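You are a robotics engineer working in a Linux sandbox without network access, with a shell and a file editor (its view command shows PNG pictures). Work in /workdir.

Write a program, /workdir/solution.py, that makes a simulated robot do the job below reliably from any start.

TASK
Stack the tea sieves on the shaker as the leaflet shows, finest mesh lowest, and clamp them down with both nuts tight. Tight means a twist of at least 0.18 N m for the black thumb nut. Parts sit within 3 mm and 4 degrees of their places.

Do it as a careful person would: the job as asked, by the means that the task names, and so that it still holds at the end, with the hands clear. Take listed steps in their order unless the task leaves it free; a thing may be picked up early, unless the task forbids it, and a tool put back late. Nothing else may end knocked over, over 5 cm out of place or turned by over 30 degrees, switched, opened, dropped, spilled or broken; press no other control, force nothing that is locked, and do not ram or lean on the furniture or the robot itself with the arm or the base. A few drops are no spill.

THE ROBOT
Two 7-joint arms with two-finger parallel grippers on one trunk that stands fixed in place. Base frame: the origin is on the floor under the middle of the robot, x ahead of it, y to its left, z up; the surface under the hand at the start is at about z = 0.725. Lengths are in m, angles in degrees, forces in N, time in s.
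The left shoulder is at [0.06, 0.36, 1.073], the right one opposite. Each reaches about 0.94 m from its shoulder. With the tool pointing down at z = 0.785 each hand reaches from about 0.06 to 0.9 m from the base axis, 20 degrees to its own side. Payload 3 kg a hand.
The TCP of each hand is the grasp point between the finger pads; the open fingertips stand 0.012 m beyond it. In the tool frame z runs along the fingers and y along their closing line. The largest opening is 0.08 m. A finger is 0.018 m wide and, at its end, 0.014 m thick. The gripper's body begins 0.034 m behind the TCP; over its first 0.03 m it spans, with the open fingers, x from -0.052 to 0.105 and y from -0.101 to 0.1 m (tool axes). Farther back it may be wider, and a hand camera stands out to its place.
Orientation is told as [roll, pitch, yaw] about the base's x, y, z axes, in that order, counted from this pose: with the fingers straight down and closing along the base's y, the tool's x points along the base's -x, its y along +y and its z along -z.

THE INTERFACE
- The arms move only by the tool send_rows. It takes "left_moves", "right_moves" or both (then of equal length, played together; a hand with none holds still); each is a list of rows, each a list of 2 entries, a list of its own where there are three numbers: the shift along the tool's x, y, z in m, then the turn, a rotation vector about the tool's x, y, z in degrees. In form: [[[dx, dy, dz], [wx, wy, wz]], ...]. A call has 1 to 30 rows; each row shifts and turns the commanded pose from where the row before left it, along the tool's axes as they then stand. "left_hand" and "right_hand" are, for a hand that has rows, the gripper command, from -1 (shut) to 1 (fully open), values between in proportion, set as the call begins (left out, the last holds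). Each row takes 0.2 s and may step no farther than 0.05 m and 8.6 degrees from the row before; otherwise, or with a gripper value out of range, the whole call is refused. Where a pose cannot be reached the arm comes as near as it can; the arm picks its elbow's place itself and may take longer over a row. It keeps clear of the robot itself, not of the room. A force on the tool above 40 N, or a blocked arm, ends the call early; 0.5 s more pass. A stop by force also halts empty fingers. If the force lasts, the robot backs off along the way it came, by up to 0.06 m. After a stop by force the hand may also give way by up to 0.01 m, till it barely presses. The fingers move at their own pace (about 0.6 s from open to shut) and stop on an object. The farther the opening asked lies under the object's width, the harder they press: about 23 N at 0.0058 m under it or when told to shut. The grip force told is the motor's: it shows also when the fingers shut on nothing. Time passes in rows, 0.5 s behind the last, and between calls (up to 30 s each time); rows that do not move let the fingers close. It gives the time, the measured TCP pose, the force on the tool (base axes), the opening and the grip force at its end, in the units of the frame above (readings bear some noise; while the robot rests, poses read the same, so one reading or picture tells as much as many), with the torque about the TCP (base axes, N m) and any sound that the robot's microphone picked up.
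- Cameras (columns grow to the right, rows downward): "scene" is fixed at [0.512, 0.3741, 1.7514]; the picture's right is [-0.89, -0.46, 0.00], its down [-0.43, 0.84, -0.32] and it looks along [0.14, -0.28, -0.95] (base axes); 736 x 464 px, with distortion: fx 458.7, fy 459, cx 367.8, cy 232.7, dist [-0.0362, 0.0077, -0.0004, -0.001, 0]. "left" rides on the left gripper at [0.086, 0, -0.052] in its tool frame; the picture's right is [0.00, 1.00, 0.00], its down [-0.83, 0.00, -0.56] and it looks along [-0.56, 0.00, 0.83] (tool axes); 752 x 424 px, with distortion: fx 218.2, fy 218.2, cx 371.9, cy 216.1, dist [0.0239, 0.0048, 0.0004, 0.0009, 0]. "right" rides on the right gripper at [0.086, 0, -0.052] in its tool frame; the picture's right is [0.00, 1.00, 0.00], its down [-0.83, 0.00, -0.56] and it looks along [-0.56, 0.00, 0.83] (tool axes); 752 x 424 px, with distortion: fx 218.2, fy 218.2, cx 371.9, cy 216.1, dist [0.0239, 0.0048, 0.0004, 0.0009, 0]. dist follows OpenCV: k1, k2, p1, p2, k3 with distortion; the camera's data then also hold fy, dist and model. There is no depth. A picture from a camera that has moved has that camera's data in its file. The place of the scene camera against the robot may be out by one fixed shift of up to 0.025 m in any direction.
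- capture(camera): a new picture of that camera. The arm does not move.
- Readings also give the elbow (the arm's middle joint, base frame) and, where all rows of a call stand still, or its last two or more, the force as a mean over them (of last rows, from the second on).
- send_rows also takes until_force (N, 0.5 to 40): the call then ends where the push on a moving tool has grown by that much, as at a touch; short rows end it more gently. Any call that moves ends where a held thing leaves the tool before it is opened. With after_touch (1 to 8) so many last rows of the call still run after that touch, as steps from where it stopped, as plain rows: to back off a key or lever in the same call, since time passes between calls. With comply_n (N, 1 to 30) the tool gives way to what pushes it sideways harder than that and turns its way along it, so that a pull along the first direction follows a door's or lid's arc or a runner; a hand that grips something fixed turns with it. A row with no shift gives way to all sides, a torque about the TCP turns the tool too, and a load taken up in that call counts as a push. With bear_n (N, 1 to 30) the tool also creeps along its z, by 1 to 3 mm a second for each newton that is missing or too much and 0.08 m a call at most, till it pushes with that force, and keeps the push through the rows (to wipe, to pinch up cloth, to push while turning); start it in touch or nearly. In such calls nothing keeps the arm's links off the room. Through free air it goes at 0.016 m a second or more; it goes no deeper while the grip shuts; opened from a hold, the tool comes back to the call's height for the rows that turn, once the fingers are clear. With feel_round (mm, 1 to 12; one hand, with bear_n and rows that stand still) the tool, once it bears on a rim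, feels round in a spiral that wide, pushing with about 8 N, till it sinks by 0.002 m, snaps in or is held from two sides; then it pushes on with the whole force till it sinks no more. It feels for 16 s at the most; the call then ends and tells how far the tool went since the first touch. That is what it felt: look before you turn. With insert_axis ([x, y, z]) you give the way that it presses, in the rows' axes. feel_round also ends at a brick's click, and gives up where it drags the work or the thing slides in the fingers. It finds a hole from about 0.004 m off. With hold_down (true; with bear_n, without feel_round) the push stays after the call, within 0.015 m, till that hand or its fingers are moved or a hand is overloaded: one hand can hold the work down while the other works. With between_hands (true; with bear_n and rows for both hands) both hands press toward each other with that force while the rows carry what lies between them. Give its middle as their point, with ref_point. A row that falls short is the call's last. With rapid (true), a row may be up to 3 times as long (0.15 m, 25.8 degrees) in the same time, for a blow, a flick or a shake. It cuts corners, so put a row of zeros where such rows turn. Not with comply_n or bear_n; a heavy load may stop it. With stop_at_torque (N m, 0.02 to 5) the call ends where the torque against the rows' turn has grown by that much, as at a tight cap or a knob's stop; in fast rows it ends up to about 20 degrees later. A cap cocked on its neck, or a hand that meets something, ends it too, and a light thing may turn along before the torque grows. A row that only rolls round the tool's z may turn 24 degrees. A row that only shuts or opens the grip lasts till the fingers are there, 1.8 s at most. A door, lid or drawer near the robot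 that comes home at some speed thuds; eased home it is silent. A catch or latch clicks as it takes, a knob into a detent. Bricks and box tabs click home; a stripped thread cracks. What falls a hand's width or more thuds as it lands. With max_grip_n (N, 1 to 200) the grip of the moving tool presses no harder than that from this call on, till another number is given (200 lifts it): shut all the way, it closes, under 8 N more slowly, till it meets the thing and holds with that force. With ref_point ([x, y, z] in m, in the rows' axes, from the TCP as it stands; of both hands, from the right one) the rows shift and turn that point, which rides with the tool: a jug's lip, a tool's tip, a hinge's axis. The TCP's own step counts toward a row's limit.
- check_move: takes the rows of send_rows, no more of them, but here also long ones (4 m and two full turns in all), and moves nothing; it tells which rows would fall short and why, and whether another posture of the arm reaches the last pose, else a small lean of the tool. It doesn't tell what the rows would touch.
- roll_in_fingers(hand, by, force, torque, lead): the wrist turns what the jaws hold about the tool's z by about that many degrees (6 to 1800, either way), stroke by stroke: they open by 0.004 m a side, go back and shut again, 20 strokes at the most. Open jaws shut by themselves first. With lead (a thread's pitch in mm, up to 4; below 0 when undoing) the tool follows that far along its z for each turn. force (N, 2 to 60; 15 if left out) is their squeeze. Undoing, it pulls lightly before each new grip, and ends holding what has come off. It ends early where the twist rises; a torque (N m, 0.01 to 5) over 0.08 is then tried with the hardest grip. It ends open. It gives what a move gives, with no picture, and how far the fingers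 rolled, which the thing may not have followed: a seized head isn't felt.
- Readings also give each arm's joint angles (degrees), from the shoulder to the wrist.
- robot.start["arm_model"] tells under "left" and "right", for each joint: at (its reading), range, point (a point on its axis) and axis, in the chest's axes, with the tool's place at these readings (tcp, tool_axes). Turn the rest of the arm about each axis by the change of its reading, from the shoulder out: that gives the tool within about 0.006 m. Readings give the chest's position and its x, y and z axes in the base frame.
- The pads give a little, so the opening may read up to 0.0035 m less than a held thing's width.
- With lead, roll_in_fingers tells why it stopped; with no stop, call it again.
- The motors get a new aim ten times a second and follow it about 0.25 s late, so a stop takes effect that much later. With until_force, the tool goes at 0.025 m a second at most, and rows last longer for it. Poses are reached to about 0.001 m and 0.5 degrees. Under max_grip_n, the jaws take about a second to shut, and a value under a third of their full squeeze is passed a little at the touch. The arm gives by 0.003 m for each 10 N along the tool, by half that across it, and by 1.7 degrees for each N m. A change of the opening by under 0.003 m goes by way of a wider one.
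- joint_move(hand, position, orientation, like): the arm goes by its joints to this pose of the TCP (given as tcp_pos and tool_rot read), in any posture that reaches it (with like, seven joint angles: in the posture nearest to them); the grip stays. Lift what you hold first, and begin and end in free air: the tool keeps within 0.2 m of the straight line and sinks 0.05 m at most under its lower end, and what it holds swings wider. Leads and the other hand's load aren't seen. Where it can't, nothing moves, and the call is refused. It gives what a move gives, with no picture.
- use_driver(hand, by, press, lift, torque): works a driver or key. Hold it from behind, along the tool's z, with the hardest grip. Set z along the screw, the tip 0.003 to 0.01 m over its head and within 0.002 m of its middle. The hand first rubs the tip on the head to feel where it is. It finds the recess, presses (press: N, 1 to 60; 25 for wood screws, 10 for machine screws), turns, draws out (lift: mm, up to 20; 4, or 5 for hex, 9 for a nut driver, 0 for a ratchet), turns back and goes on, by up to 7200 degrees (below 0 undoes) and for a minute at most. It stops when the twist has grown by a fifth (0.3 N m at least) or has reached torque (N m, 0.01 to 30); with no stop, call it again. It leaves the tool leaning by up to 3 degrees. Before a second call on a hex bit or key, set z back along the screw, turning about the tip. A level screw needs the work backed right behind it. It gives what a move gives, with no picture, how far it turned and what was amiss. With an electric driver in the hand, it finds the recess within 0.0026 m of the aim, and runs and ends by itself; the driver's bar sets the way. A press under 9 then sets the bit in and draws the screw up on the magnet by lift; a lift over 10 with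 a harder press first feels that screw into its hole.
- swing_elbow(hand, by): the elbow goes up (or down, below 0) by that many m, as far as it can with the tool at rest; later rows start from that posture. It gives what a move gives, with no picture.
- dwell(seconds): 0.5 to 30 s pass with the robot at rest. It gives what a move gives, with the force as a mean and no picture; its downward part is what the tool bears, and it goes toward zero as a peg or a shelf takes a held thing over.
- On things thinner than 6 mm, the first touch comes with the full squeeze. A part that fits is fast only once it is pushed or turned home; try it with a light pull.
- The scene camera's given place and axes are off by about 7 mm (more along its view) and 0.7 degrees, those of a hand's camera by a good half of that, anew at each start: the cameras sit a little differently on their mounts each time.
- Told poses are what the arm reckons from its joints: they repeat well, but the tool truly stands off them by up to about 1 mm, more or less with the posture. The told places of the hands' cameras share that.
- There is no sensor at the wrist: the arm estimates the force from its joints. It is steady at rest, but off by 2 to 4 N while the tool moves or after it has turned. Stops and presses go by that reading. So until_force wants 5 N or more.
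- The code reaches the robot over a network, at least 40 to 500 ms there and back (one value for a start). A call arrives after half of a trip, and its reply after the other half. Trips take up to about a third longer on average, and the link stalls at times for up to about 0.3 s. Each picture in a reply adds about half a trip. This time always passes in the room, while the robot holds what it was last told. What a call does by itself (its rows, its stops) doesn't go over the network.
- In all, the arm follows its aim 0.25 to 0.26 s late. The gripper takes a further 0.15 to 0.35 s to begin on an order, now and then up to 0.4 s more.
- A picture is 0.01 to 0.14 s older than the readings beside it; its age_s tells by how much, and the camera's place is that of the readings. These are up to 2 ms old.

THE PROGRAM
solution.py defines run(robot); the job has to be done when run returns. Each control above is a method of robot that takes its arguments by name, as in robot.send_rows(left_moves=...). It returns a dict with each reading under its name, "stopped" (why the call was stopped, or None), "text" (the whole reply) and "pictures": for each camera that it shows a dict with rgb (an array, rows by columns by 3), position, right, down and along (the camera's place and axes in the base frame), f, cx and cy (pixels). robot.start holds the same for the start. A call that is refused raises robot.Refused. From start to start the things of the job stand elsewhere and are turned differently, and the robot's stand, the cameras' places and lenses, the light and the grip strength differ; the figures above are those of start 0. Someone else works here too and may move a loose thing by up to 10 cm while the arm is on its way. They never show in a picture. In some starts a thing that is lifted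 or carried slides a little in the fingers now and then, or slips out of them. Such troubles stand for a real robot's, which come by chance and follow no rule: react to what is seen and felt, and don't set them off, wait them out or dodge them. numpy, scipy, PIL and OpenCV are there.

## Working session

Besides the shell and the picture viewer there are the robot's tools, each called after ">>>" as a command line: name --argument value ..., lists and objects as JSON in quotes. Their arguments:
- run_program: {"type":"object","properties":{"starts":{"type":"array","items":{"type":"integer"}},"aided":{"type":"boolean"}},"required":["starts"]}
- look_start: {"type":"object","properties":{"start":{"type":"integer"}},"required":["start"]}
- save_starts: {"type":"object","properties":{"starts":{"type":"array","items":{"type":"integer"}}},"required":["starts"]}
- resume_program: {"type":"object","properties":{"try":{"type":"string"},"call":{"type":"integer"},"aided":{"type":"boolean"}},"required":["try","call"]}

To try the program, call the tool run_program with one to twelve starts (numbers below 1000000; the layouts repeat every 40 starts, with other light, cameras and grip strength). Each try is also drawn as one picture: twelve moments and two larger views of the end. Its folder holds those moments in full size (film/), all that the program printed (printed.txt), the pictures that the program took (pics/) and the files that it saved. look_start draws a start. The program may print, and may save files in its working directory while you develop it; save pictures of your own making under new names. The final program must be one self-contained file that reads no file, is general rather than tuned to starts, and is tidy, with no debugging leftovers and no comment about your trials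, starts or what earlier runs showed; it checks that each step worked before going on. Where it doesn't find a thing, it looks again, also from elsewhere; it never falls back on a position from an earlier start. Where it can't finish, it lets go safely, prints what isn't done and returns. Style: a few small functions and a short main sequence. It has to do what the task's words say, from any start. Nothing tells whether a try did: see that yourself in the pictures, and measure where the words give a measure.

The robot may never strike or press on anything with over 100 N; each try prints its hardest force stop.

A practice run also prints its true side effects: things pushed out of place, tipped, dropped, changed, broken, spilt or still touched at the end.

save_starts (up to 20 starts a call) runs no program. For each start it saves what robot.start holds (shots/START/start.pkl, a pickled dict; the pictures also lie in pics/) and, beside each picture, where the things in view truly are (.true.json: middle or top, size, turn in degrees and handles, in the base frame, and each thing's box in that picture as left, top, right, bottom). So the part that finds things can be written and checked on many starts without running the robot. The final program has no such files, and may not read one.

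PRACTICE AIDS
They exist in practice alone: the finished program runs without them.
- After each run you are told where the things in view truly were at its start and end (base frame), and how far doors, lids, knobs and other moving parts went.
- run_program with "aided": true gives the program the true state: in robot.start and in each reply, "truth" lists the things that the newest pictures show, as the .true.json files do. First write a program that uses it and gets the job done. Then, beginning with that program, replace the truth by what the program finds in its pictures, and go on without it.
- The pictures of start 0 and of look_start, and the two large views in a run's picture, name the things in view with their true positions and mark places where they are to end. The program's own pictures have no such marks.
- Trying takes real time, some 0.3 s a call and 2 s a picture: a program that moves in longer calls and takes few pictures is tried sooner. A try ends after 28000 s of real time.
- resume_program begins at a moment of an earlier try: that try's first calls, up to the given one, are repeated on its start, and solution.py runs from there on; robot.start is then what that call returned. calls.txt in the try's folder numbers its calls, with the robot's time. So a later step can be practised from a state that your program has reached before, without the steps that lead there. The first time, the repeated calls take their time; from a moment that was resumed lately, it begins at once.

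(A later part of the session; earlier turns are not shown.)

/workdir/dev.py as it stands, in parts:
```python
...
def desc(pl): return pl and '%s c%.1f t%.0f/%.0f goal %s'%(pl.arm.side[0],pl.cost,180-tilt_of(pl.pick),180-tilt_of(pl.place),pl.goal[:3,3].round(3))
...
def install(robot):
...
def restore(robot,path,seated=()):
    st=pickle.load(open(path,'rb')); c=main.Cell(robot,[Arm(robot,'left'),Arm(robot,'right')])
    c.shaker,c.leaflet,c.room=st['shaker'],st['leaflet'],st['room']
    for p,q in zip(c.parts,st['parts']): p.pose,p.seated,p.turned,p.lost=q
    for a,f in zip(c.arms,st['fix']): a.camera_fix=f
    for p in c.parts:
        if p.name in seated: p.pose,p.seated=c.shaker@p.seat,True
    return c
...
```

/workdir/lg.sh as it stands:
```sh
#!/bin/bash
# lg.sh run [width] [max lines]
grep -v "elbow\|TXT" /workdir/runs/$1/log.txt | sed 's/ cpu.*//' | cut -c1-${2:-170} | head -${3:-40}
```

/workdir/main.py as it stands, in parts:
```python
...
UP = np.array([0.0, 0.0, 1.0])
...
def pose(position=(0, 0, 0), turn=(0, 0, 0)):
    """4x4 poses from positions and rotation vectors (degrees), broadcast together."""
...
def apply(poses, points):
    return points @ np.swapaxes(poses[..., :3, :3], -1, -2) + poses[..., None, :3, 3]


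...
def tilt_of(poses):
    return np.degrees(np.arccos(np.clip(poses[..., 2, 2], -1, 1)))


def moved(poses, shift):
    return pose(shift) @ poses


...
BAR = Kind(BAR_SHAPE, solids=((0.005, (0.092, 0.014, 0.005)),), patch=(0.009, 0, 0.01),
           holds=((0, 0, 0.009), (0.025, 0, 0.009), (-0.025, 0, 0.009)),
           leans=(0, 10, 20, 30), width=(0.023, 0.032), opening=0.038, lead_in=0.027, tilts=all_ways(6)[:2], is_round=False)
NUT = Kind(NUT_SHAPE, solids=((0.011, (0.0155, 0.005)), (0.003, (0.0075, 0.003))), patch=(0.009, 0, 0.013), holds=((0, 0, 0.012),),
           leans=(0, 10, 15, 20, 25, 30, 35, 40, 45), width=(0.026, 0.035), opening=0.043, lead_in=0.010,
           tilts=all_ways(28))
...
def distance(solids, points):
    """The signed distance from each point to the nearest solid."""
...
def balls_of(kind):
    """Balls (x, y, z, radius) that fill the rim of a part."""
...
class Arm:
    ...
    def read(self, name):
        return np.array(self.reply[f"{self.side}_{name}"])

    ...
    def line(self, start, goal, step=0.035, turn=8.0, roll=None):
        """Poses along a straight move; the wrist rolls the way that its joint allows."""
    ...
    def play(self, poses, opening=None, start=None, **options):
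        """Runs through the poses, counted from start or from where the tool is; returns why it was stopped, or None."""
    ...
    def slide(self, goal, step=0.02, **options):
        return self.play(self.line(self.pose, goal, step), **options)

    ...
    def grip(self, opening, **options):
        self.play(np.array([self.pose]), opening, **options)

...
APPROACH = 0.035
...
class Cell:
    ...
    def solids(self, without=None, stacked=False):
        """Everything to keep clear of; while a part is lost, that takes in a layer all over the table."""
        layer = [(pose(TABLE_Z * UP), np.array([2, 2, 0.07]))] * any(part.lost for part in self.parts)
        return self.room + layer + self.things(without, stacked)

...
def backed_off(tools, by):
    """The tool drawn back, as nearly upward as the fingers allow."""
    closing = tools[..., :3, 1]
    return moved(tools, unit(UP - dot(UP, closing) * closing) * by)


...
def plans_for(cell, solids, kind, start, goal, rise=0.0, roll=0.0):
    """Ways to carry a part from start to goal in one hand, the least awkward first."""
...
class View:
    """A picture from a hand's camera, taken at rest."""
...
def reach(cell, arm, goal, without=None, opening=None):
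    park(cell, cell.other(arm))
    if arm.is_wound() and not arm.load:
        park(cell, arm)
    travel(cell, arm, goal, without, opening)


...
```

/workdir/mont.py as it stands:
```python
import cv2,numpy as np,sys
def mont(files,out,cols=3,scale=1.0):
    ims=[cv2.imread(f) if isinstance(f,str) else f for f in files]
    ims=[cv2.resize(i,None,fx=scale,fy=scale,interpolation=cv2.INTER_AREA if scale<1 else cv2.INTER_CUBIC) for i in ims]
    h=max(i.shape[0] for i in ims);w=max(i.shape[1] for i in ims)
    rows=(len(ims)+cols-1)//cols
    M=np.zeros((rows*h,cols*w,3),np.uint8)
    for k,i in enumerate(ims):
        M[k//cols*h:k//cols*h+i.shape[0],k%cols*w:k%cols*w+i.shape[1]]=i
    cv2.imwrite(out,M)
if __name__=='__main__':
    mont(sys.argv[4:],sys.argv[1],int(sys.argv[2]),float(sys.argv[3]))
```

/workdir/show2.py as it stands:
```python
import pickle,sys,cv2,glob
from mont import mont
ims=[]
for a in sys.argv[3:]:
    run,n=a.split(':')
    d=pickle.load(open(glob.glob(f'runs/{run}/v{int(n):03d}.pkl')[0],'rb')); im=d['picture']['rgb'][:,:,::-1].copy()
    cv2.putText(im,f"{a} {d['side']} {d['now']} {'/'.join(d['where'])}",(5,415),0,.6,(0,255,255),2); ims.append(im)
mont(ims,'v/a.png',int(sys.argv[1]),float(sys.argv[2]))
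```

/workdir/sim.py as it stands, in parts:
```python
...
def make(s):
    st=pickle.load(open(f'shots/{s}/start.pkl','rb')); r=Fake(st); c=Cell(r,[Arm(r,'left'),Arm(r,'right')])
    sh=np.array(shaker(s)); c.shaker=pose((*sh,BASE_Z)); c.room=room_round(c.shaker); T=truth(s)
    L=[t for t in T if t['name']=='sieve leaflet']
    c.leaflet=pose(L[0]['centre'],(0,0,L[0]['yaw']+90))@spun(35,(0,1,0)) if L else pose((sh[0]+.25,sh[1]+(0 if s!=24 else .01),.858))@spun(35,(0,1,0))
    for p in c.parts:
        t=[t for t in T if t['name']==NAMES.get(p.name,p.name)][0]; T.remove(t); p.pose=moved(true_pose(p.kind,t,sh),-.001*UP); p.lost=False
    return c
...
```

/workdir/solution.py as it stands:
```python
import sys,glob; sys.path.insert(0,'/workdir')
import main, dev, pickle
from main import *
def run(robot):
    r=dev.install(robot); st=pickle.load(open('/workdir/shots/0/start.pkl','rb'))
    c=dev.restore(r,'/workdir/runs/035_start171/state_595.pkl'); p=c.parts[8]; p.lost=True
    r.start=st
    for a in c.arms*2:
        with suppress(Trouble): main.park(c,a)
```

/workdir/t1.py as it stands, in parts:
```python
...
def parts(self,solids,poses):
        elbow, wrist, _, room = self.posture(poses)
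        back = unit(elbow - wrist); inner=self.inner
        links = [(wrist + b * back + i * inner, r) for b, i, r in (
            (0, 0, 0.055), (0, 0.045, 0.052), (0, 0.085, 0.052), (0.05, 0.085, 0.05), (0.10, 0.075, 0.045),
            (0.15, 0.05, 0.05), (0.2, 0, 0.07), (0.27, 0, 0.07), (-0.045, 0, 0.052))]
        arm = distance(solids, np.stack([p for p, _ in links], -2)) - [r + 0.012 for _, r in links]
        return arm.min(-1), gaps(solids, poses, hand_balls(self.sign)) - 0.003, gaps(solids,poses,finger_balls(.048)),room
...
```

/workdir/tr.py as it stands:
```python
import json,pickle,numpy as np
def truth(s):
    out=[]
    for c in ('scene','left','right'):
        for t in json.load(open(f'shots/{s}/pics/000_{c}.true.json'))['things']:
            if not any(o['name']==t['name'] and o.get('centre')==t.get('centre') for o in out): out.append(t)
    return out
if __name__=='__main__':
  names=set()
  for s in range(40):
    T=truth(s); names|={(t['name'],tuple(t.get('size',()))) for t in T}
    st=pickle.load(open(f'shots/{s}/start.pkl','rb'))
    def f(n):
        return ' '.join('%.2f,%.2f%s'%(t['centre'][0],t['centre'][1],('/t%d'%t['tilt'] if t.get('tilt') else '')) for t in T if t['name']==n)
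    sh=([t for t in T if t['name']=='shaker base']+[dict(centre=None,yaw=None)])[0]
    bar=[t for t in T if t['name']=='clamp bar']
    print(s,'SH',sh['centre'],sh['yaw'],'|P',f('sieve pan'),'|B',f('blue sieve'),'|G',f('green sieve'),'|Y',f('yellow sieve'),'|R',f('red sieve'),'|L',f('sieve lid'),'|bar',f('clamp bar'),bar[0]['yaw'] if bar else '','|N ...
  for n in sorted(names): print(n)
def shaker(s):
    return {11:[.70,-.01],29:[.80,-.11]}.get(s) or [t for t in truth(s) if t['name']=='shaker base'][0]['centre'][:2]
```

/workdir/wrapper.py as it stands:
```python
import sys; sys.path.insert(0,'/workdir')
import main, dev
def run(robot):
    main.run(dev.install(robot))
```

>>> resume_program --try "038_start171" --call 669

```text
start 171: the program ran to its end; ended at 1222 s after 16 calls; force stops 0; side effects: none; picture: runs/042_start171/film.png
truly, at the start (base frame, m): sieve pan middle [0.59, -0.319, 0.752], turned -7.0 degrees; blue sieve middle [0.72, -0.32, 0.752], turned -90.0 degrees; green sieve middle [0.808, 0.329, 0.749], turned 51.0 degrees; yellow sieve middle [0.541, 0.306, 0.752], turned -171.0 degrees; red sieve middle [0.72, -0.19, 0.752], turned -90.0 degrees; sieve lid middle [0.532, -0.177, 0.747], turned -179.0 degrees; clamp bar middle [0.519, -0.004, 0.738], turned -102.0 degrees; black thumb nut middle [0.49, 0.14, 0.734], turned -95.0 degrees; black thumb nut middle [0.611, 0.14, 0.741], turned 141.0 degrees; folded teal t-shirt middle [0.674, -0.569, 0.754], turned -89.0 degrees; shaker base middle [0.7, -0.01, 0.854], turned -90.0 degrees; sieve set board middle [0.65, -0.01, 0.729], turned -90.0 degrees; folded teal t-shirt middle [0.691, -0.564, 0.734], turned -91.0 degrees
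truly, at the end (base frame, m): sieve pan middle [0.7, -0.01, 0.788], turned 49.0 degrees; blue sieve middle [0.7, -0.01, 0.818], turned -2.0 degrees; green sieve middle [0.701, -0.01, 0.848], turned 29.0 degrees; yellow sieve middle [0.701, -0.01, 0.878], turned 122.0 degrees; red sieve middle [0.701, -0.01, 0.908], turned -44.0 degrees; sieve lid middle [0.701, -0.011, 0.933], turned -169.0 degrees; clamp bar middle [0.701, -0.01, 0.953], turned -90.0 degrees; black thumb nut middle [0.578, -0.135, 0.741], turned 142.0 degrees; black thumb nut middle [0.7, 0.066, 0.973], turned 143.0 degrees
```

```bash
cd /workdir; ./lg.sh 042_start171 200 12; grep TXT runs/042_start171/log.txt | tail -4 | cut -c1-220
```

```text
[7 t1202 r5] !! the hand did not get there | right off [ 209.5  306.1 -213.1] rot [ 12.2 -25.4  22.7] F [ 0.4  0.7 -0.7] op 0.0433 room 0.175 None [-146.3  -13.2  161.4  110.8 -153.9  -32.7  109.2]
[16 t1221 r18]   UNWIND right [-146.3  -13.2  161.4  110.8 -153.9  -32.7  109.2] -> [ 12.2 -51.7 -18.6 137.5 -14.4  92.4 -45.2] True
[11 t1210 r10]   TXT right hand out of reach, approached as far as the arm can: row 3 (row 3: joint 3, 5, 7 at its end (1 is at the shoulder); short by 0.016 m and 6.0 degrees)
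[12 t1211 r11]   TXT right hand out of reach, approached as far as the arm can: row 2 (row 2: joint 3, 6 at its end (1 is at the shoulder); short by 0.012 m and 6.0 degrees)
[13 t1212 r12]   TXT right hand out of reach, approached as far as the arm can: row 1 (row 1: joint 3, 6 at its end (1 is at the shoulder); short by 0.011 m and 1.0 degrees)
[14 t1214 r13]   TXT right hand out of reach, approached as far as the arm can: row 1 (row 1: joint 3, 6 at its end (1 is at the shoulder); short by 0.009 m and 8.0 degrees)
```

```bash
cd /workdir; cp wrapper.py solution.py
```

```text
(no output)
```

>>> run_program --starts '[201,203,206,209,211,212,215,218,221,224,226,229]'

```text
start 201: the program ran to its end; ended at 888 s after 517 calls; force stops 0; side effects: none; picture: runs/043_start201/film.png
truly, at the start (base frame, m): sieve pan middle [0.475, -0.37, 0.752], turned -90.0 degrees; blue sieve middle [0.62, -0.37, 0.752], turned -90.0 degrees; green sieve middle [0.72, 0.242, 0.75], turned -90.0 degrees; yellow sieve middle [0.4, 0.27, 0.75], turned 133.0 degrees; red sieve middle [0.62, -0.24, 0.752], turned -90.0 degrees; sieve lid middle [0.475, -0.235, 0.747], turned -90.0 degrees; clamp bar middle [0.395, -0.033, 0.737], turned 81.0 degrees; black thumb nut middle [0.712, 0.13, 0.734], turned -82.0 degrees; black thumb nut middle [0.575, 0.388, 0.733], turned -3.0 degrees; shaker base middle [0.6, -0.06, 0.854], turned -90.0 degrees; sieve leaflet middle [0.889, -0.063, 0.858], turned -99.0 degrees; sieve set board middle [0.55, -0.06, 0.729], turned -90.0 degrees
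truly, at the end (base frame, m): sieve pan middle [0.6, -0.06, 0.788], turned -21.0 degrees; blue sieve middle [0.601, -0.059, 0.818], turned -68.0 degrees; green sieve middle [0.601, -0.06, 0.848], turned -118.0 degrees; yellow sieve middle [0.601, -0.06, 0.878], turned 92.0 degrees; red sieve middle [0.6, -0.061, 0.908], turned -80.0 degrees; sieve lid middle [0.601, -0.061, 0.933], turned -81.0 degrees; clamp bar middle [0.601, -0.06, 0.953], turned 90.0 degrees; black thumb nut middle [0.6, -0.136, 0.965], turned 2.0 degrees; black thumb nut middle [0.6, 0.016, 0.966], turned -34.0 degrees
Done: the sieves are stacked and both nuts are tight.

start 203: the program ran to its end; ended at 981 s after 574 calls; force stops 0; side effects: none; picture: runs/043_start203/film.png
truly, at the start (base frame, m): sieve pan middle [0.491, -0.214, 0.752], turned -11.0 degrees; blue sieve middle [0.67, -0.22, 0.752], turned -90.0 degrees; green sieve middle [0.668, 0.475, 0.75], turned 88.0 degrees; yellow sieve middle [0.49, 0.421, 0.752], turned -32.0 degrees; red sieve middle [0.67, -0.09, 0.752], turned -90.0 degrees; sieve lid middle [0.496, -0.08, 0.747], turned 0.0 degrees; clamp bar middle [0.515, 0.09, 0.738], turned -90.0 degrees; black thumb nut middle [0.439, 0.1, 0.736], turned -61.0 degrees; black thumb nut middle [0.46, 0.253, 0.741], turned -91.0 degrees; shaker base middle [0.65, 0.09, 0.854], turned -90.0 degrees; sieve set board middle [0.6, 0.09, 0.729], turned -90.0 degrees; folded teal t-shirt middle [0.624, -0.469, 0.754], turned -89.0 degrees; folded teal t-shirt middle [0.641, -0.464, 0.734], turned -91.0 degrees
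truly, at the end (base frame, m): sieve pan middle [0.65, 0.089, 0.788], turned 26.0 degrees; blue sieve middle [0.651, 0.09, 0.818], turned -70.0 degrees; green sieve middle [0.651, 0.089, 0.848], turned 37.0 degrees; yellow sieve middle [0.651, 0.089, 0.878], turned -68.0 degrees; red sieve middle [0.651, 0.089, 0.908], turned -81.0 degrees; sieve lid middle [0.651, 0.089, 0.933], turned 18.0 degrees; clamp bar middle [0.651, 0.089, 0.953], turned -91.0 degrees; black thumb nut middle [0.65, 0.013, 0.965], turned 103.0 degrees; black thumb nut middle [0.651, 0.165, 0.966], turned -92.0 degrees
Done: the sieves are stacked and both nuts are tight.

start 206: the program ran to its end; ended at 919 s after 601 calls; force stops 2, the hardest at 40 N; side effects: none; picture: runs/043_start206/film.png
truly, at the start (base frame, m): sieve pan middle [0.475, -0.27, 0.752], turned -90.0 degrees; blue sieve middle [0.62, -0.27, 0.752], turned -90.0 degrees; green sieve middle [0.64, 0.361, 0.752], turned -63.0 degrees; yellow sieve middle [0.444, 0.383, 0.752], turned -122.0 degrees; red sieve middle [0.62, -0.14, 0.752], turned -90.0 degrees; sieve lid middle [0.475, -0.135, 0.747], turned -90.0 degrees; clamp bar middle [0.379, -0.159, 0.73], turned -88.0 degrees; black thumb nut middle [0.461, 0.215, 0.741], turned -123.0 degrees; black thumb nut middle [0.672, 0.212, 0.741], turned -167.0 degrees; folded teal t-shirt middle [0.574, -0.519, 0.754], turned -89.0 degrees; folded teal t-shirt middle [0.591, -0.514, 0.734], turned -91.0 degrees; shaker base middle [0.6, 0.04, 0.854], turned -90.0 degrees; sieve set board middle [0.55, 0.04, 0.729], turned -90.0 degrees; sieve leaflet middle [0.877, 0.109, 0.858], turned -98.0 degrees
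truly, at the end (base frame, m): sieve pan middle [0.602, 0.04, 0.788], turned 9.0 degrees; blue sieve middle [0.602, 0.041, 0.818], turned -62.0 degrees; green sieve middle [0.602, 0.04, 0.848], turned -94.0 degrees; yellow sieve middle [0.603, 0.04, 0.878], turned -171.0 degrees; red sieve middle [0.603, 0.04, 0.908], turned -81.0 degrees; sieve lid middle [0.602, 0.04, 0.933], turned -91.0 degrees; clamp bar middle [0.601, 0.039, 0.953], turned -90.0 degrees; black thumb nut middle [0.601, 0.116, 0.966], turned -141.0 degrees; black thumb nut middle [0.601, -0.036, 0.965], turned -122.0 degrees
clamp bar: the fingers did not close on it
clamp bar: the fingers did not close on it
clamp bar: it is not where it was
lid: it is not where it was
clamp bar: the fingers met something on the way down
Done: the sieves are stacked and both nuts are tight.

start 209: the program ran to its end; ended at 753 s after 502 calls; force stops 0; side effects: none; picture: runs/043_start209/film.png
truly, at the start (base frame, m): sieve pan middle [0.625, -0.22, 0.752], turned -90.0 degrees; blue sieve middle [0.77, -0.22, 0.752], turned -90.0 degrees; green sieve middle [0.77, 0.475, 0.75], turned 170.0 degrees; yellow sieve middle [0.598, 0.318, 0.752], turned 21.0 degrees; red sieve middle [0.77, -0.09, 0.752], turned -90.0 degrees; sieve lid middle [0.625, -0.085, 0.747], turned -90.0 degrees; clamp bar middle [0.582, 0.123, 0.738], turned 145.0 degrees; black thumb nut middle [0.848, 0.37, 0.741], turned -98.0 degrees; black thumb nut middle [0.729, 0.228, 0.741], turned 41.0 degrees; sieve set board middle [0.7, 0.09, 0.729], turned -90.0 degrees; shaker base middle [0.75, 0.09, 0.854], turned -90.0 degrees
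truly, at the end (base frame, m): sieve pan middle [0.751, 0.089, 0.788], turned -47.0 degrees; blue sieve middle [0.751, 0.089, 0.818], turned -58.0 degrees; green sieve middle [0.751, 0.09, 0.848], turned 126.0 degrees; yellow sieve middle [0.751, 0.089, 0.878], turned -2.0 degrees; red sieve middle [0.752, 0.089, 0.908], turned -65.0 degrees; sieve lid middle [0.752, 0.089, 0.933], turned -72.0 degrees; clamp bar middle [0.751, 0.089, 0.953], turned 89.0 degrees; black thumb nut middle [0.752, 0.166, 0.966], turned -119.0 degrees; black thumb nut middle [0.749, 0.014, 0.965], turned 168.0 degrees
Done: the sieves are stacked and both nuts are tight.

start 211: the program ran to its end; ended at 784 s after 524 calls; force stops 0; side effects: none; picture: runs/043_start211/film.png
truly, at the start (base frame, m): sieve pan middle [0.59, -0.319, 0.752], turned -7.0 degrees; blue sieve middle [0.72, -0.32, 0.752], turned -90.0 degrees; green sieve middle [0.808, 0.329, 0.749], turned 52.0 degrees; yellow sieve middle [0.541, 0.306, 0.752], turned -171.0 degrees; red sieve middle [0.72, -0.19, 0.752], turned -90.0 degrees; sieve lid middle [0.532, -0.177, 0.747], turned -179.0 degrees; clamp bar middle [0.519, -0.004, 0.738], turned -102.0 degrees; black thumb nut middle [0.49, 0.14, 0.734], turned -95.0 degrees; black thumb nut middle [0.611, 0.14, 0.741], turned 141.0 degrees; shaker base middle [0.7, -0.01, 0.854], turned -90.0 degrees; sieve set board middle [0.65, -0.01, 0.729], turned -90.0 degrees
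truly, at the end (base frame, m): sieve pan middle [0.701, -0.01, 0.788], turned 23.0 degrees; blue sieve middle [0.701, -0.01, 0.818], turned -68.0 degrees; green sieve middle [0.701, -0.011, 0.848], turned 20.0 degrees; yellow sieve middle [0.7, -0.011, 0.878], turned 156.0 degrees; red sieve middle [0.701, -0.012, 0.908], turned -81.0 degrees; sieve lid middle [0.701, -0.011, 0.933], turned -180.0 degrees; clamp bar middle [0.701, -0.011, 0.953], turned -91.0 degrees; black thumb nut middle [0.699, -0.087, 0.965], turned -81.0 degrees; black thumb nut middle [0.701, 0.065, 0.966], turned 140.0 degrees
Done: the sieves are stacked and both nuts are tight.

start 212: the program ran to its end; ended at 829 s after 552 calls; force stops 0; side effects: none; picture: runs/043_start212/film.png
truly, at the start (base frame, m): sieve pan middle [0.365, -0.369, 0.752], turned -169.0 degrees; blue sieve middle [0.52, -0.37, 0.752], turned -90.0 degrees; green sieve middle [0.497, 0.259, 0.752], turned -81.0 degrees; yellow sieve middle [0.343, 0.194, 0.752], turned 69.0 degrees; red sieve middle [0.52, -0.24, 0.752], turned -90.0 degrees; sieve lid middle [0.375, -0.235, 0.747], turned -90.0 degrees; clamp bar middle [0.353, 0.009, 0.738], turned -75.0 degrees; black thumb nut middle [0.611, 0.229, 0.734], turned -113.0 degrees; black thumb nut middle [0.536, 0.148, 0.741], turned 118.0 degrees; shaker base middle [0.5, -0.06, 0.854], turned -90.0 degrees; sieve leaflet middle [0.771, -0.039, 0.858], turned -96.0 degrees; sieve set board middle [0.45, -0.06, 0.729], turned -90.0 degrees; folded teal t-shirt middle [0.474, -0.619, 0.754], turned -89.0 degrees; folded teal t-shirt middle [0.491, -0.614, 0.734], turned -91.0 degrees
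truly, at the end (base frame, m): sieve pan middle [0.5, -0.059, 0.788], turned -132.0 degrees; blue sieve middle [0.501, -0.059, 0.818], turned -68.0 degrees; green sieve middle [0.501, -0.059, 0.848], turned -111.0 degrees; yellow sieve middle [0.5, -0.059, 0.878], turned 43.0 degrees; red sieve middle [0.5, -0.059, 0.908], turned -80.0 degrees; sieve lid middle [0.5, -0.06, 0.933], turned -70.0 degrees; clamp bar middle [0.501, -0.06, 0.953], turned 90.0 degrees; black thumb nut middle [0.5, 0.016, 0.966], turned -93.0 degrees; black thumb nut middle [0.5, -0.136, 0.965], turned -151.0 degrees
green sieve: it is not where it was
Done: the sieves are stacked and both nuts are tight.

start 215: the program ran to its end; ended at 774 s after 498 calls; force stops 0; side effects: none; picture: runs/043_start215/film.png
truly, at the start (base frame, m): sieve pan middle [0.625, -0.42, 0.752], turned -90.0 degrees; blue sieve middle [0.77, -0.42, 0.752], turned -90.0 degrees; green sieve middle [0.853, 0.198, 0.752], turned 80.0 degrees; yellow sieve middle [0.685, 0.336, 0.744], turned 81.0 degrees; red sieve middle [0.77, -0.29, 0.752], turned -90.0 degrees; sieve lid middle [0.625, -0.285, 0.747], turned -90.0 degrees; clamp bar middle [0.576, -0.119, 0.738], turned 46.0 degrees; black thumb nut middle [0.638, 0.126, 0.741], turned -46.0 degrees; black thumb nut middle [0.755, 0.048, 0.741], turned 52.0 degrees; shaker base middle [0.75, -0.11, 0.854], turned -90.0 degrees; sieve set board middle [0.7, -0.11, 0.729], turned -90.0 degrees
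truly, at the end (base frame, m): sieve pan middle [0.751, -0.11, 0.788], turned -61.0 degrees; blue sieve middle [0.75, -0.11, 0.818], turned -69.0 degrees; green sieve middle [0.75, -0.11, 0.848], turned 81.0 degrees; yellow sieve middle [0.751, -0.11, 0.878], turned 29.0 degrees; red sieve middle [0.75, -0.111, 0.908], turned -81.0 degrees; sieve lid middle [0.75, -0.111, 0.933], turned -80.0 degrees; clamp bar middle [0.75, -0.111, 0.953], turned 89.0 degrees; black thumb nut middle [0.751, -0.034, 0.966], turned -57.0 degrees; black thumb nut middle [0.749, -0.186, 0.965], turned 121.0 degrees
Done: the sieves are stacked and both nuts are tight.

start 218: the program ran to its end; ended at 790 s after 487 calls; force stops 0; side effects: none; picture: runs/043_start218/film.png
truly, at the start (base frame, m): sieve pan middle [0.575, -0.27, 0.752], turned -90.0 degrees; blue sieve middle [0.72, -0.27, 0.752], turned -90.0 degrees; green sieve middle [0.812, 0.356, 0.75], turned 167.0 degrees; yellow sieve middle [0.586, 0.404, 0.752], turned 71.0 degrees; red sieve middle [0.72, -0.14, 0.752], turned -90.0 degrees; sieve lid middle [0.575, -0.135, 0.747], turned -90.0 degrees; clamp bar middle [0.652, 0.195, 0.738], turned -5.0 degrees; black thumb nut middle [0.467, 0.318, 0.733], turned 52.0 degrees; black thumb nut middle [0.479, 0.239, 0.733], turned -147.0 degrees; shaker base middle [0.7, 0.04, 0.854], turned -90.0 degrees; sieve set board middle [0.65, 0.04, 0.729], turned -90.0 degrees; folded teal t-shirt middle [0.674, -0.519, 0.754], turned -89.0 degrees; sieve leaflet middle [0.982, -0.018, 0.858], turned -73.0 degrees
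truly, at the end (base frame, m): sieve pan middle [0.7, 0.04, 0.788], turned -60.0 degrees; blue sieve middle [0.7, 0.04, 0.818], turned -70.0 degrees; green sieve middle [0.701, 0.04, 0.848], turned 135.0 degrees; yellow sieve middle [0.701, 0.04, 0.878], turned 31.0 degrees; red sieve middle [0.701, 0.041, 0.908], turned -80.0 degrees; sieve lid middle [0.701, 0.04, 0.933], turned -70.0 degrees; clamp bar middle [0.701, 0.04, 0.953], turned -90.0 degrees; black thumb nut middle [0.7, 0.116, 0.966], turned 63.0 degrees; black thumb nut middle [0.7, -0.036, 0.965], turned -70.0 degrees
Done: the sieves are stacked and both nuts are tight.

start 221: the program ran to its end; ended at 919 s after 544 calls; force stops 0; side effects: none; picture: runs/043_start221/film.png
truly, at the start (base frame, m): sieve pan middle [0.499, -0.268, 0.752], turned 166.0 degrees; blue sieve middle [0.67, -0.32, 0.752], turned -90.0 degrees; green sieve middle [0.686, 0.321, 0.752], turned 83.0 degrees; yellow sieve middle [0.516, 0.374, 0.75], turned -167.0 degrees; red sieve middle [0.708, -0.197, 0.752], turned -93.0 degrees; sieve lid middle [0.477, -0.126, 0.747], turned 174.0 degrees; clamp bar middle [0.443, 0.076, 0.736], turned 86.0 degrees; black thumb nut middle [0.495, 0.218, 0.741], turned -91.0 degrees; black thumb nut middle [0.691, 0.205, 0.741], turned -91.0 degrees; shaker base middle [0.65, -0.01, 0.854], turned -90.0 degrees; sieve set board middle [0.6, -0.01, 0.729], turned -90.0 degrees
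truly, at the end (base frame, m): sieve pan middle [0.65, -0.01, 0.788], turned -176.0 degrees; blue sieve middle [0.649, -0.01, 0.818], turned -63.0 degrees; green sieve middle [0.65, -0.01, 0.848], turned 51.0 degrees; yellow sieve middle [0.65, -0.009, 0.878], turned 133.0 degrees; red sieve middle [0.65, -0.01, 0.908], turned -70.0 degrees; sieve lid middle [0.65, -0.01, 0.933], turned 173.0 degrees; clamp bar middle [0.65, -0.01, 0.953], turned 89.0 degrees; black thumb nut middle [0.651, 0.066, 0.966], turned -74.0 degrees; black thumb nut middle [0.648, -0.086, 0.965], turned -16.0 degrees
red sieve: it slipped out of the fingers
clamp bar: it lies otherwise than was thought
Done: the sieves are stacked and both nuts are tight.

start 224: the program ran to its end; ended at 866 s after 533 calls; force stops 0; side effects: none; picture: runs/043_start224/film.png
truly, at the start (base frame, m): sieve pan middle [0.625, -0.27, 0.752], turned -90.0 degrees; blue sieve middle [0.803, -0.267, 0.752], turned -176.0 degrees; green sieve middle [0.8, 0.442, 0.749], turned 22.0 degrees; yellow sieve middle [0.574, 0.434, 0.749], turned 159.0 degrees; red sieve middle [0.77, -0.14, 0.752], turned -90.0 degrees; sieve lid middle [0.625, -0.135, 0.747], turned -90.0 degrees; clamp bar middle [0.693, 0.259, 0.738], turned 162.0 degrees; black thumb nut middle [0.929, 0.317, 0.733], turned 122.0 degrees; black thumb nut middle [0.561, 0.048, 0.741], turned 68.0 degrees; shaker base middle [0.75, 0.04, 0.854], turned -90.0 degrees; sieve set board middle [0.7, 0.04, 0.729], turned -90.0 degrees; folded teal t-shirt middle [0.724, -0.519, 0.754], turned -89.0 degrees
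truly, at the end (base frame, m): sieve pan middle [0.75, 0.04, 0.788], turned -59.0 degrees; blue sieve middle [0.749, 0.041, 0.818], turned -165.0 degrees; green sieve middle [0.749, 0.04, 0.848], turned -18.0 degrees; yellow sieve middle [0.75, 0.04, 0.878], turned 117.0 degrees; red sieve middle [0.75, 0.041, 0.908], turned -78.0 degrees; sieve lid middle [0.75, 0.041, 0.933], turned -70.0 degrees; clamp bar middle [0.749, 0.041, 0.953], turned 89.0 degrees; black thumb nut middle [0.749, 0.117, 0.966], turned 112.0 degrees; black thumb nut middle [0.749, -0.035, 0.965], turned 149.0 degrees
yellow sieve: it is not where it was
Done: the sieves are stacked and both nuts are tight.

start 226: the program ran to its end; ended at 812 s after 526 calls; force stops 0; side effects: none; picture: runs/043_start226/film.png
truly, at the start (base frame, m): sieve pan middle [0.525, -0.12, 0.752], turned -90.0 degrees; blue sieve middle [0.67, -0.12, 0.752], turned -90.0 degrees; green sieve middle [0.739, 0.531, 0.75], turned 130.0 degrees; yellow sieve middle [0.482, 0.525, 0.752], turned -26.0 degrees; red sieve middle [0.67, 0.01, 0.752], turned -90.0 degrees; sieve lid middle [0.525, 0.015, 0.747], turned -90.0 degrees; clamp bar middle [0.515, 0.19, 0.738], turned -90.0 degrees; black thumb nut middle [0.416, 0.218, 0.733], turned 25.0 degrees; black thumb nut middle [0.762, 0.139, 0.734], turned 53.0 degrees; folded teal t-shirt middle [0.624, -0.369, 0.754], turned -89.0 degrees; folded teal t-shirt middle [0.641, -0.364, 0.734], turned -91.0 degrees; sieve set board middle [0.6, 0.19, 0.729], turned -90.0 degrees; shaker base middle [0.65, 0.19, 0.854], turned -90.0 degrees; teal t-shirt middle [0.956, -0.352, 0.772], its own corners (two of the hem, then the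 upper outer ends) [[0.864, -0.362, 0.732], [0.967, -0.337, 0.732], [0.873, -0.464, 0.744], [0.888, -0.293, 0.73]], the middle of its top edge [1.066, -0.384, 0.734], 11% lying open
truly, at the end (base frame, m): sieve pan middle [0.65, 0.191, 0.788], turned -63.0 degrees; blue sieve middle [0.65, 0.19, 0.818], turned -70.0 degrees; green sieve middle [0.65, 0.19, 0.848], turned 88.0 degrees; yellow sieve middle [0.65, 0.19, 0.878], turned -78.0 degrees; red sieve middle [0.65, 0.19, 0.908], turned -101.0 degrees; sieve lid middle [0.65, 0.19, 0.933], turned -70.0 degrees; clamp bar middle [0.65, 0.19, 0.953], turned -90.0 degrees; black thumb nut middle [0.65, 0.266, 0.966], turned 35.0 degrees; black thumb nut middle [0.649, 0.114, 0.965], turned 121.0 degrees
Done: the sieves are stacked and both nuts are tight.

start 229: the program ran to its end; ended at 911 s after 535 calls; force stops 0; side effects: none; picture: runs/043_start229/film.png
truly, at the start (base frame, m): sieve pan middle [0.675, -0.42, 0.752], turned -90.0 degrees; blue sieve middle [0.82, -0.42, 0.752], turned -90.0 degrees; green sieve middle [0.892, 0.255, 0.749], turned 19.0 degrees; yellow sieve middle [0.68, 0.243, 0.752], turned -11.0 degrees; red sieve middle [0.82, -0.29, 0.752], turned -90.0 degrees; sieve lid middle [0.603, -0.213, 0.747], turned 46.0 degrees; clamp bar middle [0.763, 0.131, 0.738], turned 7.0 degrees; black thumb nut middle [0.856, 0.05, 0.741], turned 107.0 degrees; black thumb nut middle [0.764, 0.043, 0.741], turned 93.0 degrees; sieve set board middle [0.75, -0.11, 0.729], turned -90.0 degrees; shaker base middle [0.8, -0.11, 0.854], turned -90.0 degrees
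truly, at the end (base frame, m): sieve pan middle [0.801, -0.11, 0.788], turned -61.0 degrees; blue sieve middle [0.8, -0.11, 0.818], turned -69.0 degrees; green sieve middle [0.801, -0.11, 0.848], turned 28.0 degrees; yellow sieve middle [0.802, -0.11, 0.878], turned -1.0 degrees; red sieve middle [0.802, -0.11, 0.908], turned -80.0 degrees; sieve lid middle [0.802, -0.111, 0.933], turned 56.0 degrees; clamp bar middle [0.801, -0.111, 0.953], turned 90.0 degrees; black thumb nut middle [0.801, -0.034, 0.966], turned 96.0 degrees; black thumb nut middle [0.8, -0.186, 0.965], turned 172.0 degrees
Done: the sieves are stacked and both nuts are tight.
```

```bash
cd /workdir; grep -c WOUND runs/043_*/log.txt | tr '\n' ' ' | sed 's/runs.043_start//g; s/.log.txt//g'; echo; grep -h "WOUND\|UNWIND\|REFUSED" runs/043_*/log.txt | cut -c1-210 | head -12; grep -v "elbow\|TXT\|felt\|slips" runs/043_start206/log.txt | sed 's/ cpu.*//' | grep -B2 -A1 "!!\|STOP" | cut -c1-175 | head -40
```

```text
201:0 203:1 206:0 209:0 211:0 212:0 215:0 218:0 221:0 224:0 226:0 229:0 
[52 t107 r154]   WOUND left ['lay_ready', 'pick'] [ 25.5  22.2   4.7 140.6 -88.3  15.7 -49.3] [0.44 0.1  0.78] -> [ 26.   24.4   3.9 139.  -98.9  14.8 -39.5] [0.44 0.1  0.77]
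[54 t94 r149] shove_plan clamp bar None
[59 t108 r164] spot clamp bar v13 ['lay_ready', 'pick'] 0.77 [ 0.3806 -0.1588  0.7223] tilt 2.9 moved [ 2.6  0.4 -1.4]
[62 t113 r169]   STOP send_rows stopped in row 1 (left hand): the force on the tool passed its limit at 40 N (the readings are from after the 
[62 t113 r169] !! the fingers did not close on it | left off [-3.3 -1.1  3.6] rot [ 0.3 -0.1 -0.1] F [-1.8  0.1  3.3] op 0.0000 room 0.091 stopped in row 1 (left hand): the fo
[68 t125 r184] spot clamp bar v14 ['lay_ready'] 0.60 [ 0.3847 -0.1598  0.7231] tilt 1.4 moved [ 4.1 -1.1  0.8]
--
[68 t125 r186] shove_plan clamp bar None
[72 t131 r193] spot clamp bar v15 ['lay_ready', 'pick'] 0.71 [ 0.3854 -0.16    0.7223] tilt 3.1 moved [ 0.7 -0.2 -0.8]
[75 t135 r198]   STOP send_rows stopped in row 1 (right hand): the force on the tool passed its limit at 40 N (the readings are from after the
[75 t135 r198] !! the fingers did not close on it | right off [0.6 1.6 6.7] rot [0.3 0.1 0.1] F [ 3.9  0.9 15.2] op 0.0166 room 0.065 stopped in row 1 (right hand): the force 
[79 t139 r204] spot clamp bar v16 ['lay_ready'] 0.24 None moved None
[79 t139 r204] !! it is not where it was | right off [ 0.  -0.4  0.1] rot [ 0.1  0.3 -0.1] F [ 0.4 -0.6  2.5] op 0.0173 room 0.060 None [ -4.8  14.1  30.6 154.5 -27.3  15.    
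[90 t155 r231] sightings clamp bar v17 [([-0.23, -0.2, -0.04], 'steel')]
--
[211 t319 r498] == seat lid
[216 t325 r506] spot lid v43 ['pick'] 0.03 None moved None
[216 t325 r506] !! it is not where it was | right off [-0.4 -0.3 -0.4] rot [0. 0. 0.] F [ 0.1 -0.9 -0.4] op 0.0564 room 0.082 None [ 17.7  20.8   8.9 141.6 -10.3  18.3 -14. ]
[226 t339 r527] sightings lid v44 [([-0.14, -0.11, -0.04], 'black')]
--
[252 t376 r577] == seat clamp bar
[259 t391 r592] spot clamp bar v53 ['pick'] 0.74 [ 0.3684 -0.1598  0.723 ] tilt 3.0 moved [0.6 0.8 0.3]
[261 t393 r595] !! the fingers met something on the way down | left off [ 0.8  0.5 10.7] rot [-0.1 -0.   0.1] F [0.1 0.3 1.7] op 0.0384 room 0.130 stopped in row 5 (left hand)
[262 t394 r599] relay_plan clamp bar r c6.1 t21/20 goal [0.427 0.04  0.732]
```

```bash
cd /workdir; grep -v "elbow\|TXT\|felt\|slips" runs/043_start206/log.txt | sed 's/ cpu.*//' | grep "clamp bar" | cut -c1-150 | head -24; python3 show2.py 2 0.9 043_start206:13 043_start206:15 043_start206:16 043_start206:53
```

```text
[40 t57 r103] sightings clamp bar v0 
      clamp bar [ 0.379 -0.159  0.725] [ 0.3786 -0.1593  0.7246] tilt 0.8
[50 t86 r137] == lay_ready clamp bar
[54 t94 r148] spot clamp bar v12 ['lay_ready'] 0.59 [ 0.378  -0.1592  0.7238] tilt 0.4 moved [-0.6  0.1 -0.9]
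[54 t94 r149] relay_plan clamp bar l c2.1 t10/0 goal [0.425 0.04  0.732]
[54 t94 r149] shove_plan clamp bar None
[59 t108 r164] spot clamp bar v13 ['lay_ready', 'pick'] 0.77 [ 0.3806 -0.1588  0.7223] tilt 2.9 moved [ 2.6  0.4 -1.4]
[68 t125 r184] spot clamp bar v14 ['lay_ready'] 0.60 [ 0.3847 -0.1598  0.7231] tilt 1.4 moved [ 4.1 -1.1  0.8]
[68 t125 r186] relay_plan clamp bar r c3.0 t15/10 goal [0.425 0.04  0.732]
[68 t125 r186] shove_plan clamp bar None
[72 t131 r193] spot clamp bar v15 ['lay_ready', 'pick'] 0.71 [ 0.3854 -0.16    0.7223] tilt 3.1 moved [ 0.7 -0.2 -0.8]
[79 t139 r204] spot clamp bar v16 ['lay_ready'] 0.24 None moved None
[90 t155 r231] sightings clamp bar v17 [([-0.23, -0.2, -0.04], 'steel')]
[96 t171 r251] fallen_fit clamp bar [20, 21] 0.60 [-0.232 -0.2   -0.045] [ 0.3675 -0.16    0.723 ] tilt 0.8
[99 t177 r258] spot clamp bar v22 ['lay_ready'] 0.61 [ 0.3678 -0.1605  0.7227] tilt 0.5 moved [ 0.3 -0.5 -0.3]
[252 t376 r577] == seat clamp bar
[259 t391 r592] spot clamp bar v53 ['pick'] 0.74 [ 0.3684 -0.1598  0.723 ] tilt 3.0 moved [0.6 0.8 0.3]
[262 t394 r599] relay_plan clamp bar r c6.1 t21/20 goal [0.427 0.04  0.732]
[262 t394 r599] shove_plan clamp bar None
[270 t413 r619] spot clamp bar v54 ['pick'] 0.66 [ 0.367  -0.1601  0.7237] tilt 4.8 moved [-1.5 -0.3  0.7]
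[276 t419 r631] spot clamp bar v55 ['pick', 'check_load'] 0.55 [ 0.3647 -0.1595  0.7602] tilt 1.9 moved [0.8 0.5 1.4]
[276 t419 r631] pick clamp bar r c6.1 t21/20 goal [0.427 0.04  0.732] opening 0.0274
[280 t424 r642] spot clamp bar v56 ['put', 'check_load'] 0.62 [0.4262 0.0408 0.7816] tilt 1.4 moved [-0.   0.7 -2.4]
[287 t433 r659] spot clamp bar v57 ['put'] 0.59 [0.4259 0.0385 0.7313] tilt 0.1 moved [ 0.1 -1.1  0.2]
```

View /workdir/v/a.png

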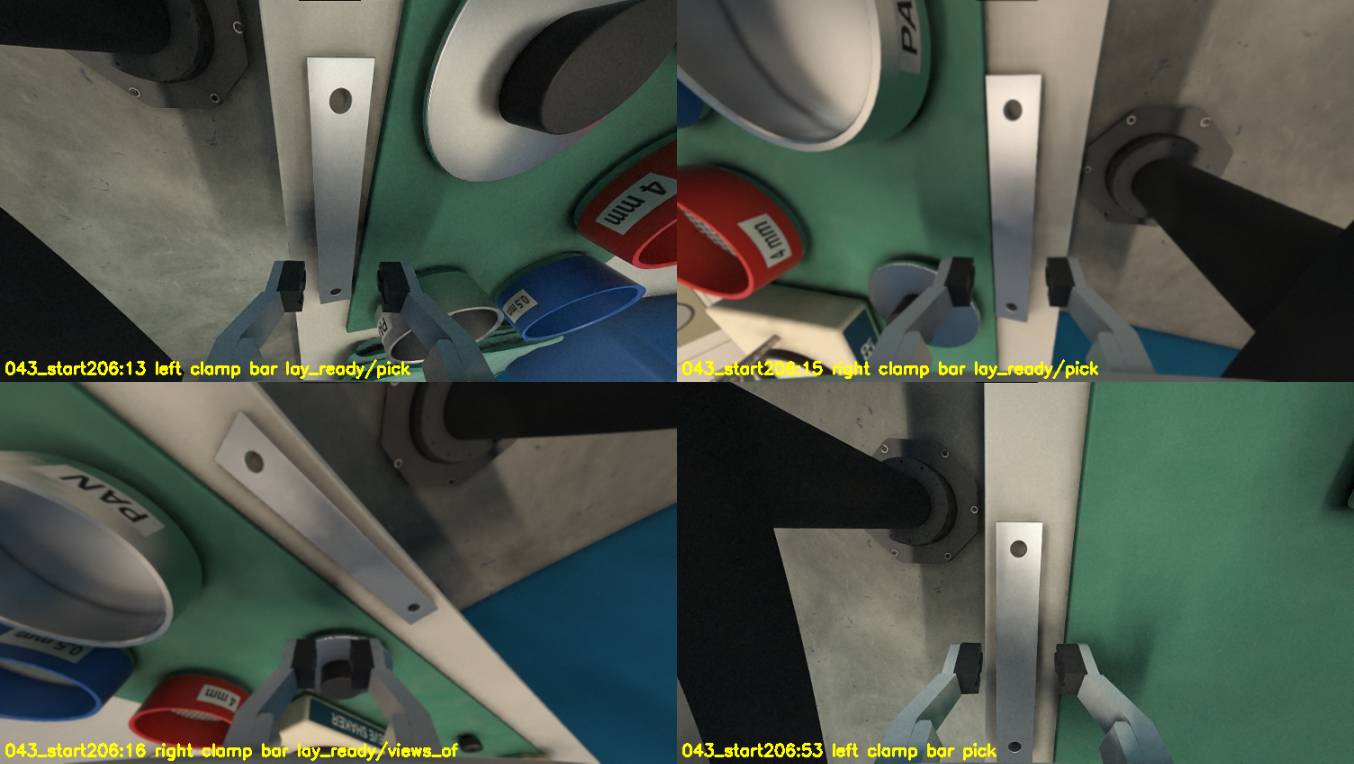

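```bash
cd /workdir; for d in runs/0[23]*_start{6,46,86,126,166}; do [ -f $d/log.txt ] && { echo $d; grep -v "elbow\|TXT\|felt\|slips" $d/log.txt | sed 's/ cpu.*//' | grep "clamp bar\|!!\|STOP" | grep -v "spot\|sightings\|==" | cut -c1-130 | head -5; }; done 2>/dev/null; cat > t23.py <<'EOF'
from sim import *
np.set_printoptions(precision=3,suppress=True,linewidth=200)
for s in range(40):
    c=make(s); o=[]
    for p in c.parts[5:]:
        if p.pose[2,3]<.7265 and p.kind in(BAR,NUT):
            b=balls_of(p.kind); P=apply(p.pose,b[:,:3]); g=(distance(c.room[1:2],P*(1,1,0)+(0,0,.728))-b[:,3])
            o.append('%s gap %.0f..%.0f t%d'%(p.name,g.min()*1e3,g.max()*1e3 if p.kind is BAR else 0,tilt_of(p.pose)))
    if o: print(s,'; '.join(o))
EOF
python3 t23.py
```

```text
runs/030_start86
      clamp bar [ 0.378 -0.158  0.723] err [-0.8  1.  -1.1] tilt 0.6/0
[54 t102 r150] relay_plan clamp bar l c2.0 t10/0 goal [0.426 0.041 0.732]
[54 t102 r150] shove_plan clamp bar None
[65 t123 r175] pick clamp bar l c2.0 t10/0 goal [0.426 0.041 0.732] opening 0.0278
[219 t342 r528] pick clamp bar r c2.7 t2/0 goal [0.601 0.041 0.947] opening 0.0276
0 left nut gap 38..0 t0; right nut gap -1..0 t8
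1 left nut gap -3..0 t8; right nut gap 65..0 t0
4 clamp bar gap 8..30 t0
6 clamp bar gap 4..28 t0
8 left nut gap -5..0 t9
10 left nut gap -2..0 t8
11 left nut gap -5..0 t9
12 left nut gap -4..0 t8
14 clamp bar gap 10..32 t0; right nut gap -4..0 t8
16 clamp bar gap 15..33 t0
17 right nut gap -4..0 t8
18 left nut gap 18..0 t0; right nut gap 6..0 t0
20 left nut gap 7..0 t0; right nut gap 21..0 t0
22 left nut gap 0..0 t8
23 right nut gap 19..0 t0
24 left nut gap 64..0 t0
25 left nut gap 74..0 t0; right nut gap -5..0 t9
26 left nut gap 19..0 t0; right nut gap -3..0 t8
27 right nut gap -2..0 t8
28 left nut gap -6..0 t10
30 right nut gap -5..0 t9
31 left nut gap -6..0 t9
32 right nut gap -3..0 t8
33 right nut gap 12..0 t0
36 clamp bar gap 15..33 t0
38 left nut gap 14..0 t0
```

```bash
cd /workdir; ls runs/043_start206/state* | head -30 | tr '\n' ' ' | sed 's/runs.043_start206.//g'; cat > solution.py <<'EOF'
import sys,glob; sys.path.insert(0,'/workdir')
import main, dev, pickle
from main import *
def run(robot):
    r=dev.install(robot)
    c=dev.restore(r,'/workdir/runs/043_start206/state_50.pkl'); p=c.parts[6]
    plan=plans_for(c,c.solids(p),BAR,p.pose,p.pose,0.0065,0)[0]; arm=plan.arm; print(dev.desc(plan))
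    def show(t): print(t,arm.pose[:3,3],'op',arm.opening,'F',arm.read('ft_force'),str(arm.reply['stopped'])[:50])
    def bar(): print([(t['centre'],t['yaw'],t['tilt']) for t in View(arm).truth if t['name']=='clamp bar'])
    reach(c,arm,backed_off(plan.pick,APPROACH),opening=BAR.opening); bar()
    arm.slide(moved(plan.pick,-.006*UP),0.005,until_force=8); show('down')
    away=np.array([-1.,0,0])*0.018
    arm.play(np.concatenate([arm.line(arm.pose,moved(arm.pose,away),0.002),[moved(arm.pose,away)]*4]),bear_n=8,insert_axis=(-UP@arm.pose[:3,:3]).tolist()); show('slid'); bar()
    arm.slide(moved(arm.pose,0.002*UP+(0.004,0,0))); arm.grip(0); show('shut')
    arm.slide(backed_off(arm.pose,APPROACH),0.012); show('up'); bar()
EOF
```

```text
state_119.pkl state_142.pkl state_165.pkl state_186.pkl state_211.pkl state_252.pkl state_309.pkl state_382.pkl state_40.pkl state_455.pkl state_46.pkl state_469.pkl state_50.pkl state_515.pkl state_548.pkl state_574.pkl state_99.pkl 
```

>>> resume_program --try "043_start206" --call 54 --aided true

```text
start 206: the program ran to its end; ended at 117 s after 14 calls; force stops 0; side effects: sieve bar is still touched; picture: runs/044_start206/film.png
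truly, at the start (base frame, m): sieve pan middle [0.475, -0.27, 0.752], turned -90.0 degrees; blue sieve middle [0.62, -0.27, 0.752], turned -90.0 degrees; green sieve middle [0.64, 0.361, 0.752], turned -63.0 degrees; yellow sieve middle [0.444, 0.383, 0.752], turned -122.0 degrees; red sieve middle [0.62, -0.14, 0.752], turned -90.0 degrees; sieve lid middle [0.475, -0.135, 0.747], turned -90.0 degrees; clamp bar middle [0.379, -0.159, 0.73], turned -88.0 degrees; black thumb nut middle [0.461, 0.215, 0.741], turned -123.0 degrees; black thumb nut middle [0.672, 0.212, 0.741], turned -167.0 degrees; folded teal t-shirt middle [0.574, -0.519, 0.754], turned -89.0 degrees; folded teal t-shirt middle [0.591, -0.514, 0.734], turned -91.0 degrees; shaker base middle [0.6, 0.04, 0.854], turned -90.0 degrees; sieve set board middle [0.55, 0.04, 0.729], turned -90.0 degrees; sieve leaflet middle [0.877, 0.109, 0.858], turned -98.0 degrees
truly, at the end (base frame, m): sieve pan middle [0.475, -0.27, 0.752], turned -90.0 degrees; blue sieve middle [0.62, -0.27, 0.752], turned -90.0 degrees; green sieve middle [0.64, 0.361, 0.752], turned -63.0 degrees; yellow sieve middle [0.444, 0.383, 0.752], turned -122.0 degrees; red sieve middle [0.62, -0.14, 0.752], turned -90.0 degrees; sieve lid middle [0.464, -0.071, 0.747], turned -91.0 degrees; clamp bar middle [0.364, -0.159, 0.763], turned -87.0 degrees; black thumb nut middle [0.672, 0.212, 0.741], turned -167.0 degrees; sieve set board middle [0.55, 0.04, 0.729], turned -90.0 degrees; shaker base middle [0.6, 0.04, 0.854], turned -90.0 degrees; folded teal t-shirt middle [0.591, -0.514, 0.734], turned -91.0 degrees; folded teal t-shirt middle [0.574, -0.519, 0.754], turned -89.0 degrees
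l c4.1 t1/1 goal [ 0.379 -0.159  0.725]
[([0.379, -0.159, 0.73], -88.0, 0)]
down [ 0.3803 -0.1835  0.7452] op 0.0382 F [ 1.7 -0.7 -0.2] stopped in row 8 (left hand): the force on the too
slid [ 0.366  -0.1841  0.7447] op 0.0389 F [8.  1.5 8.8] None
[([0.371, -0.158, 0.73], -91.0, 0)]
shut [ 0.3655 -0.1843  0.744 ] op 0.0271 F [2.2 2.2 5.1] None
up [ 0.3656 -0.1832  0.7765] op 0.0271 F [ 1.4 -0.9 -1.2] None
[([0.364, -0.159, 0.763], -87.0, 0)]
```

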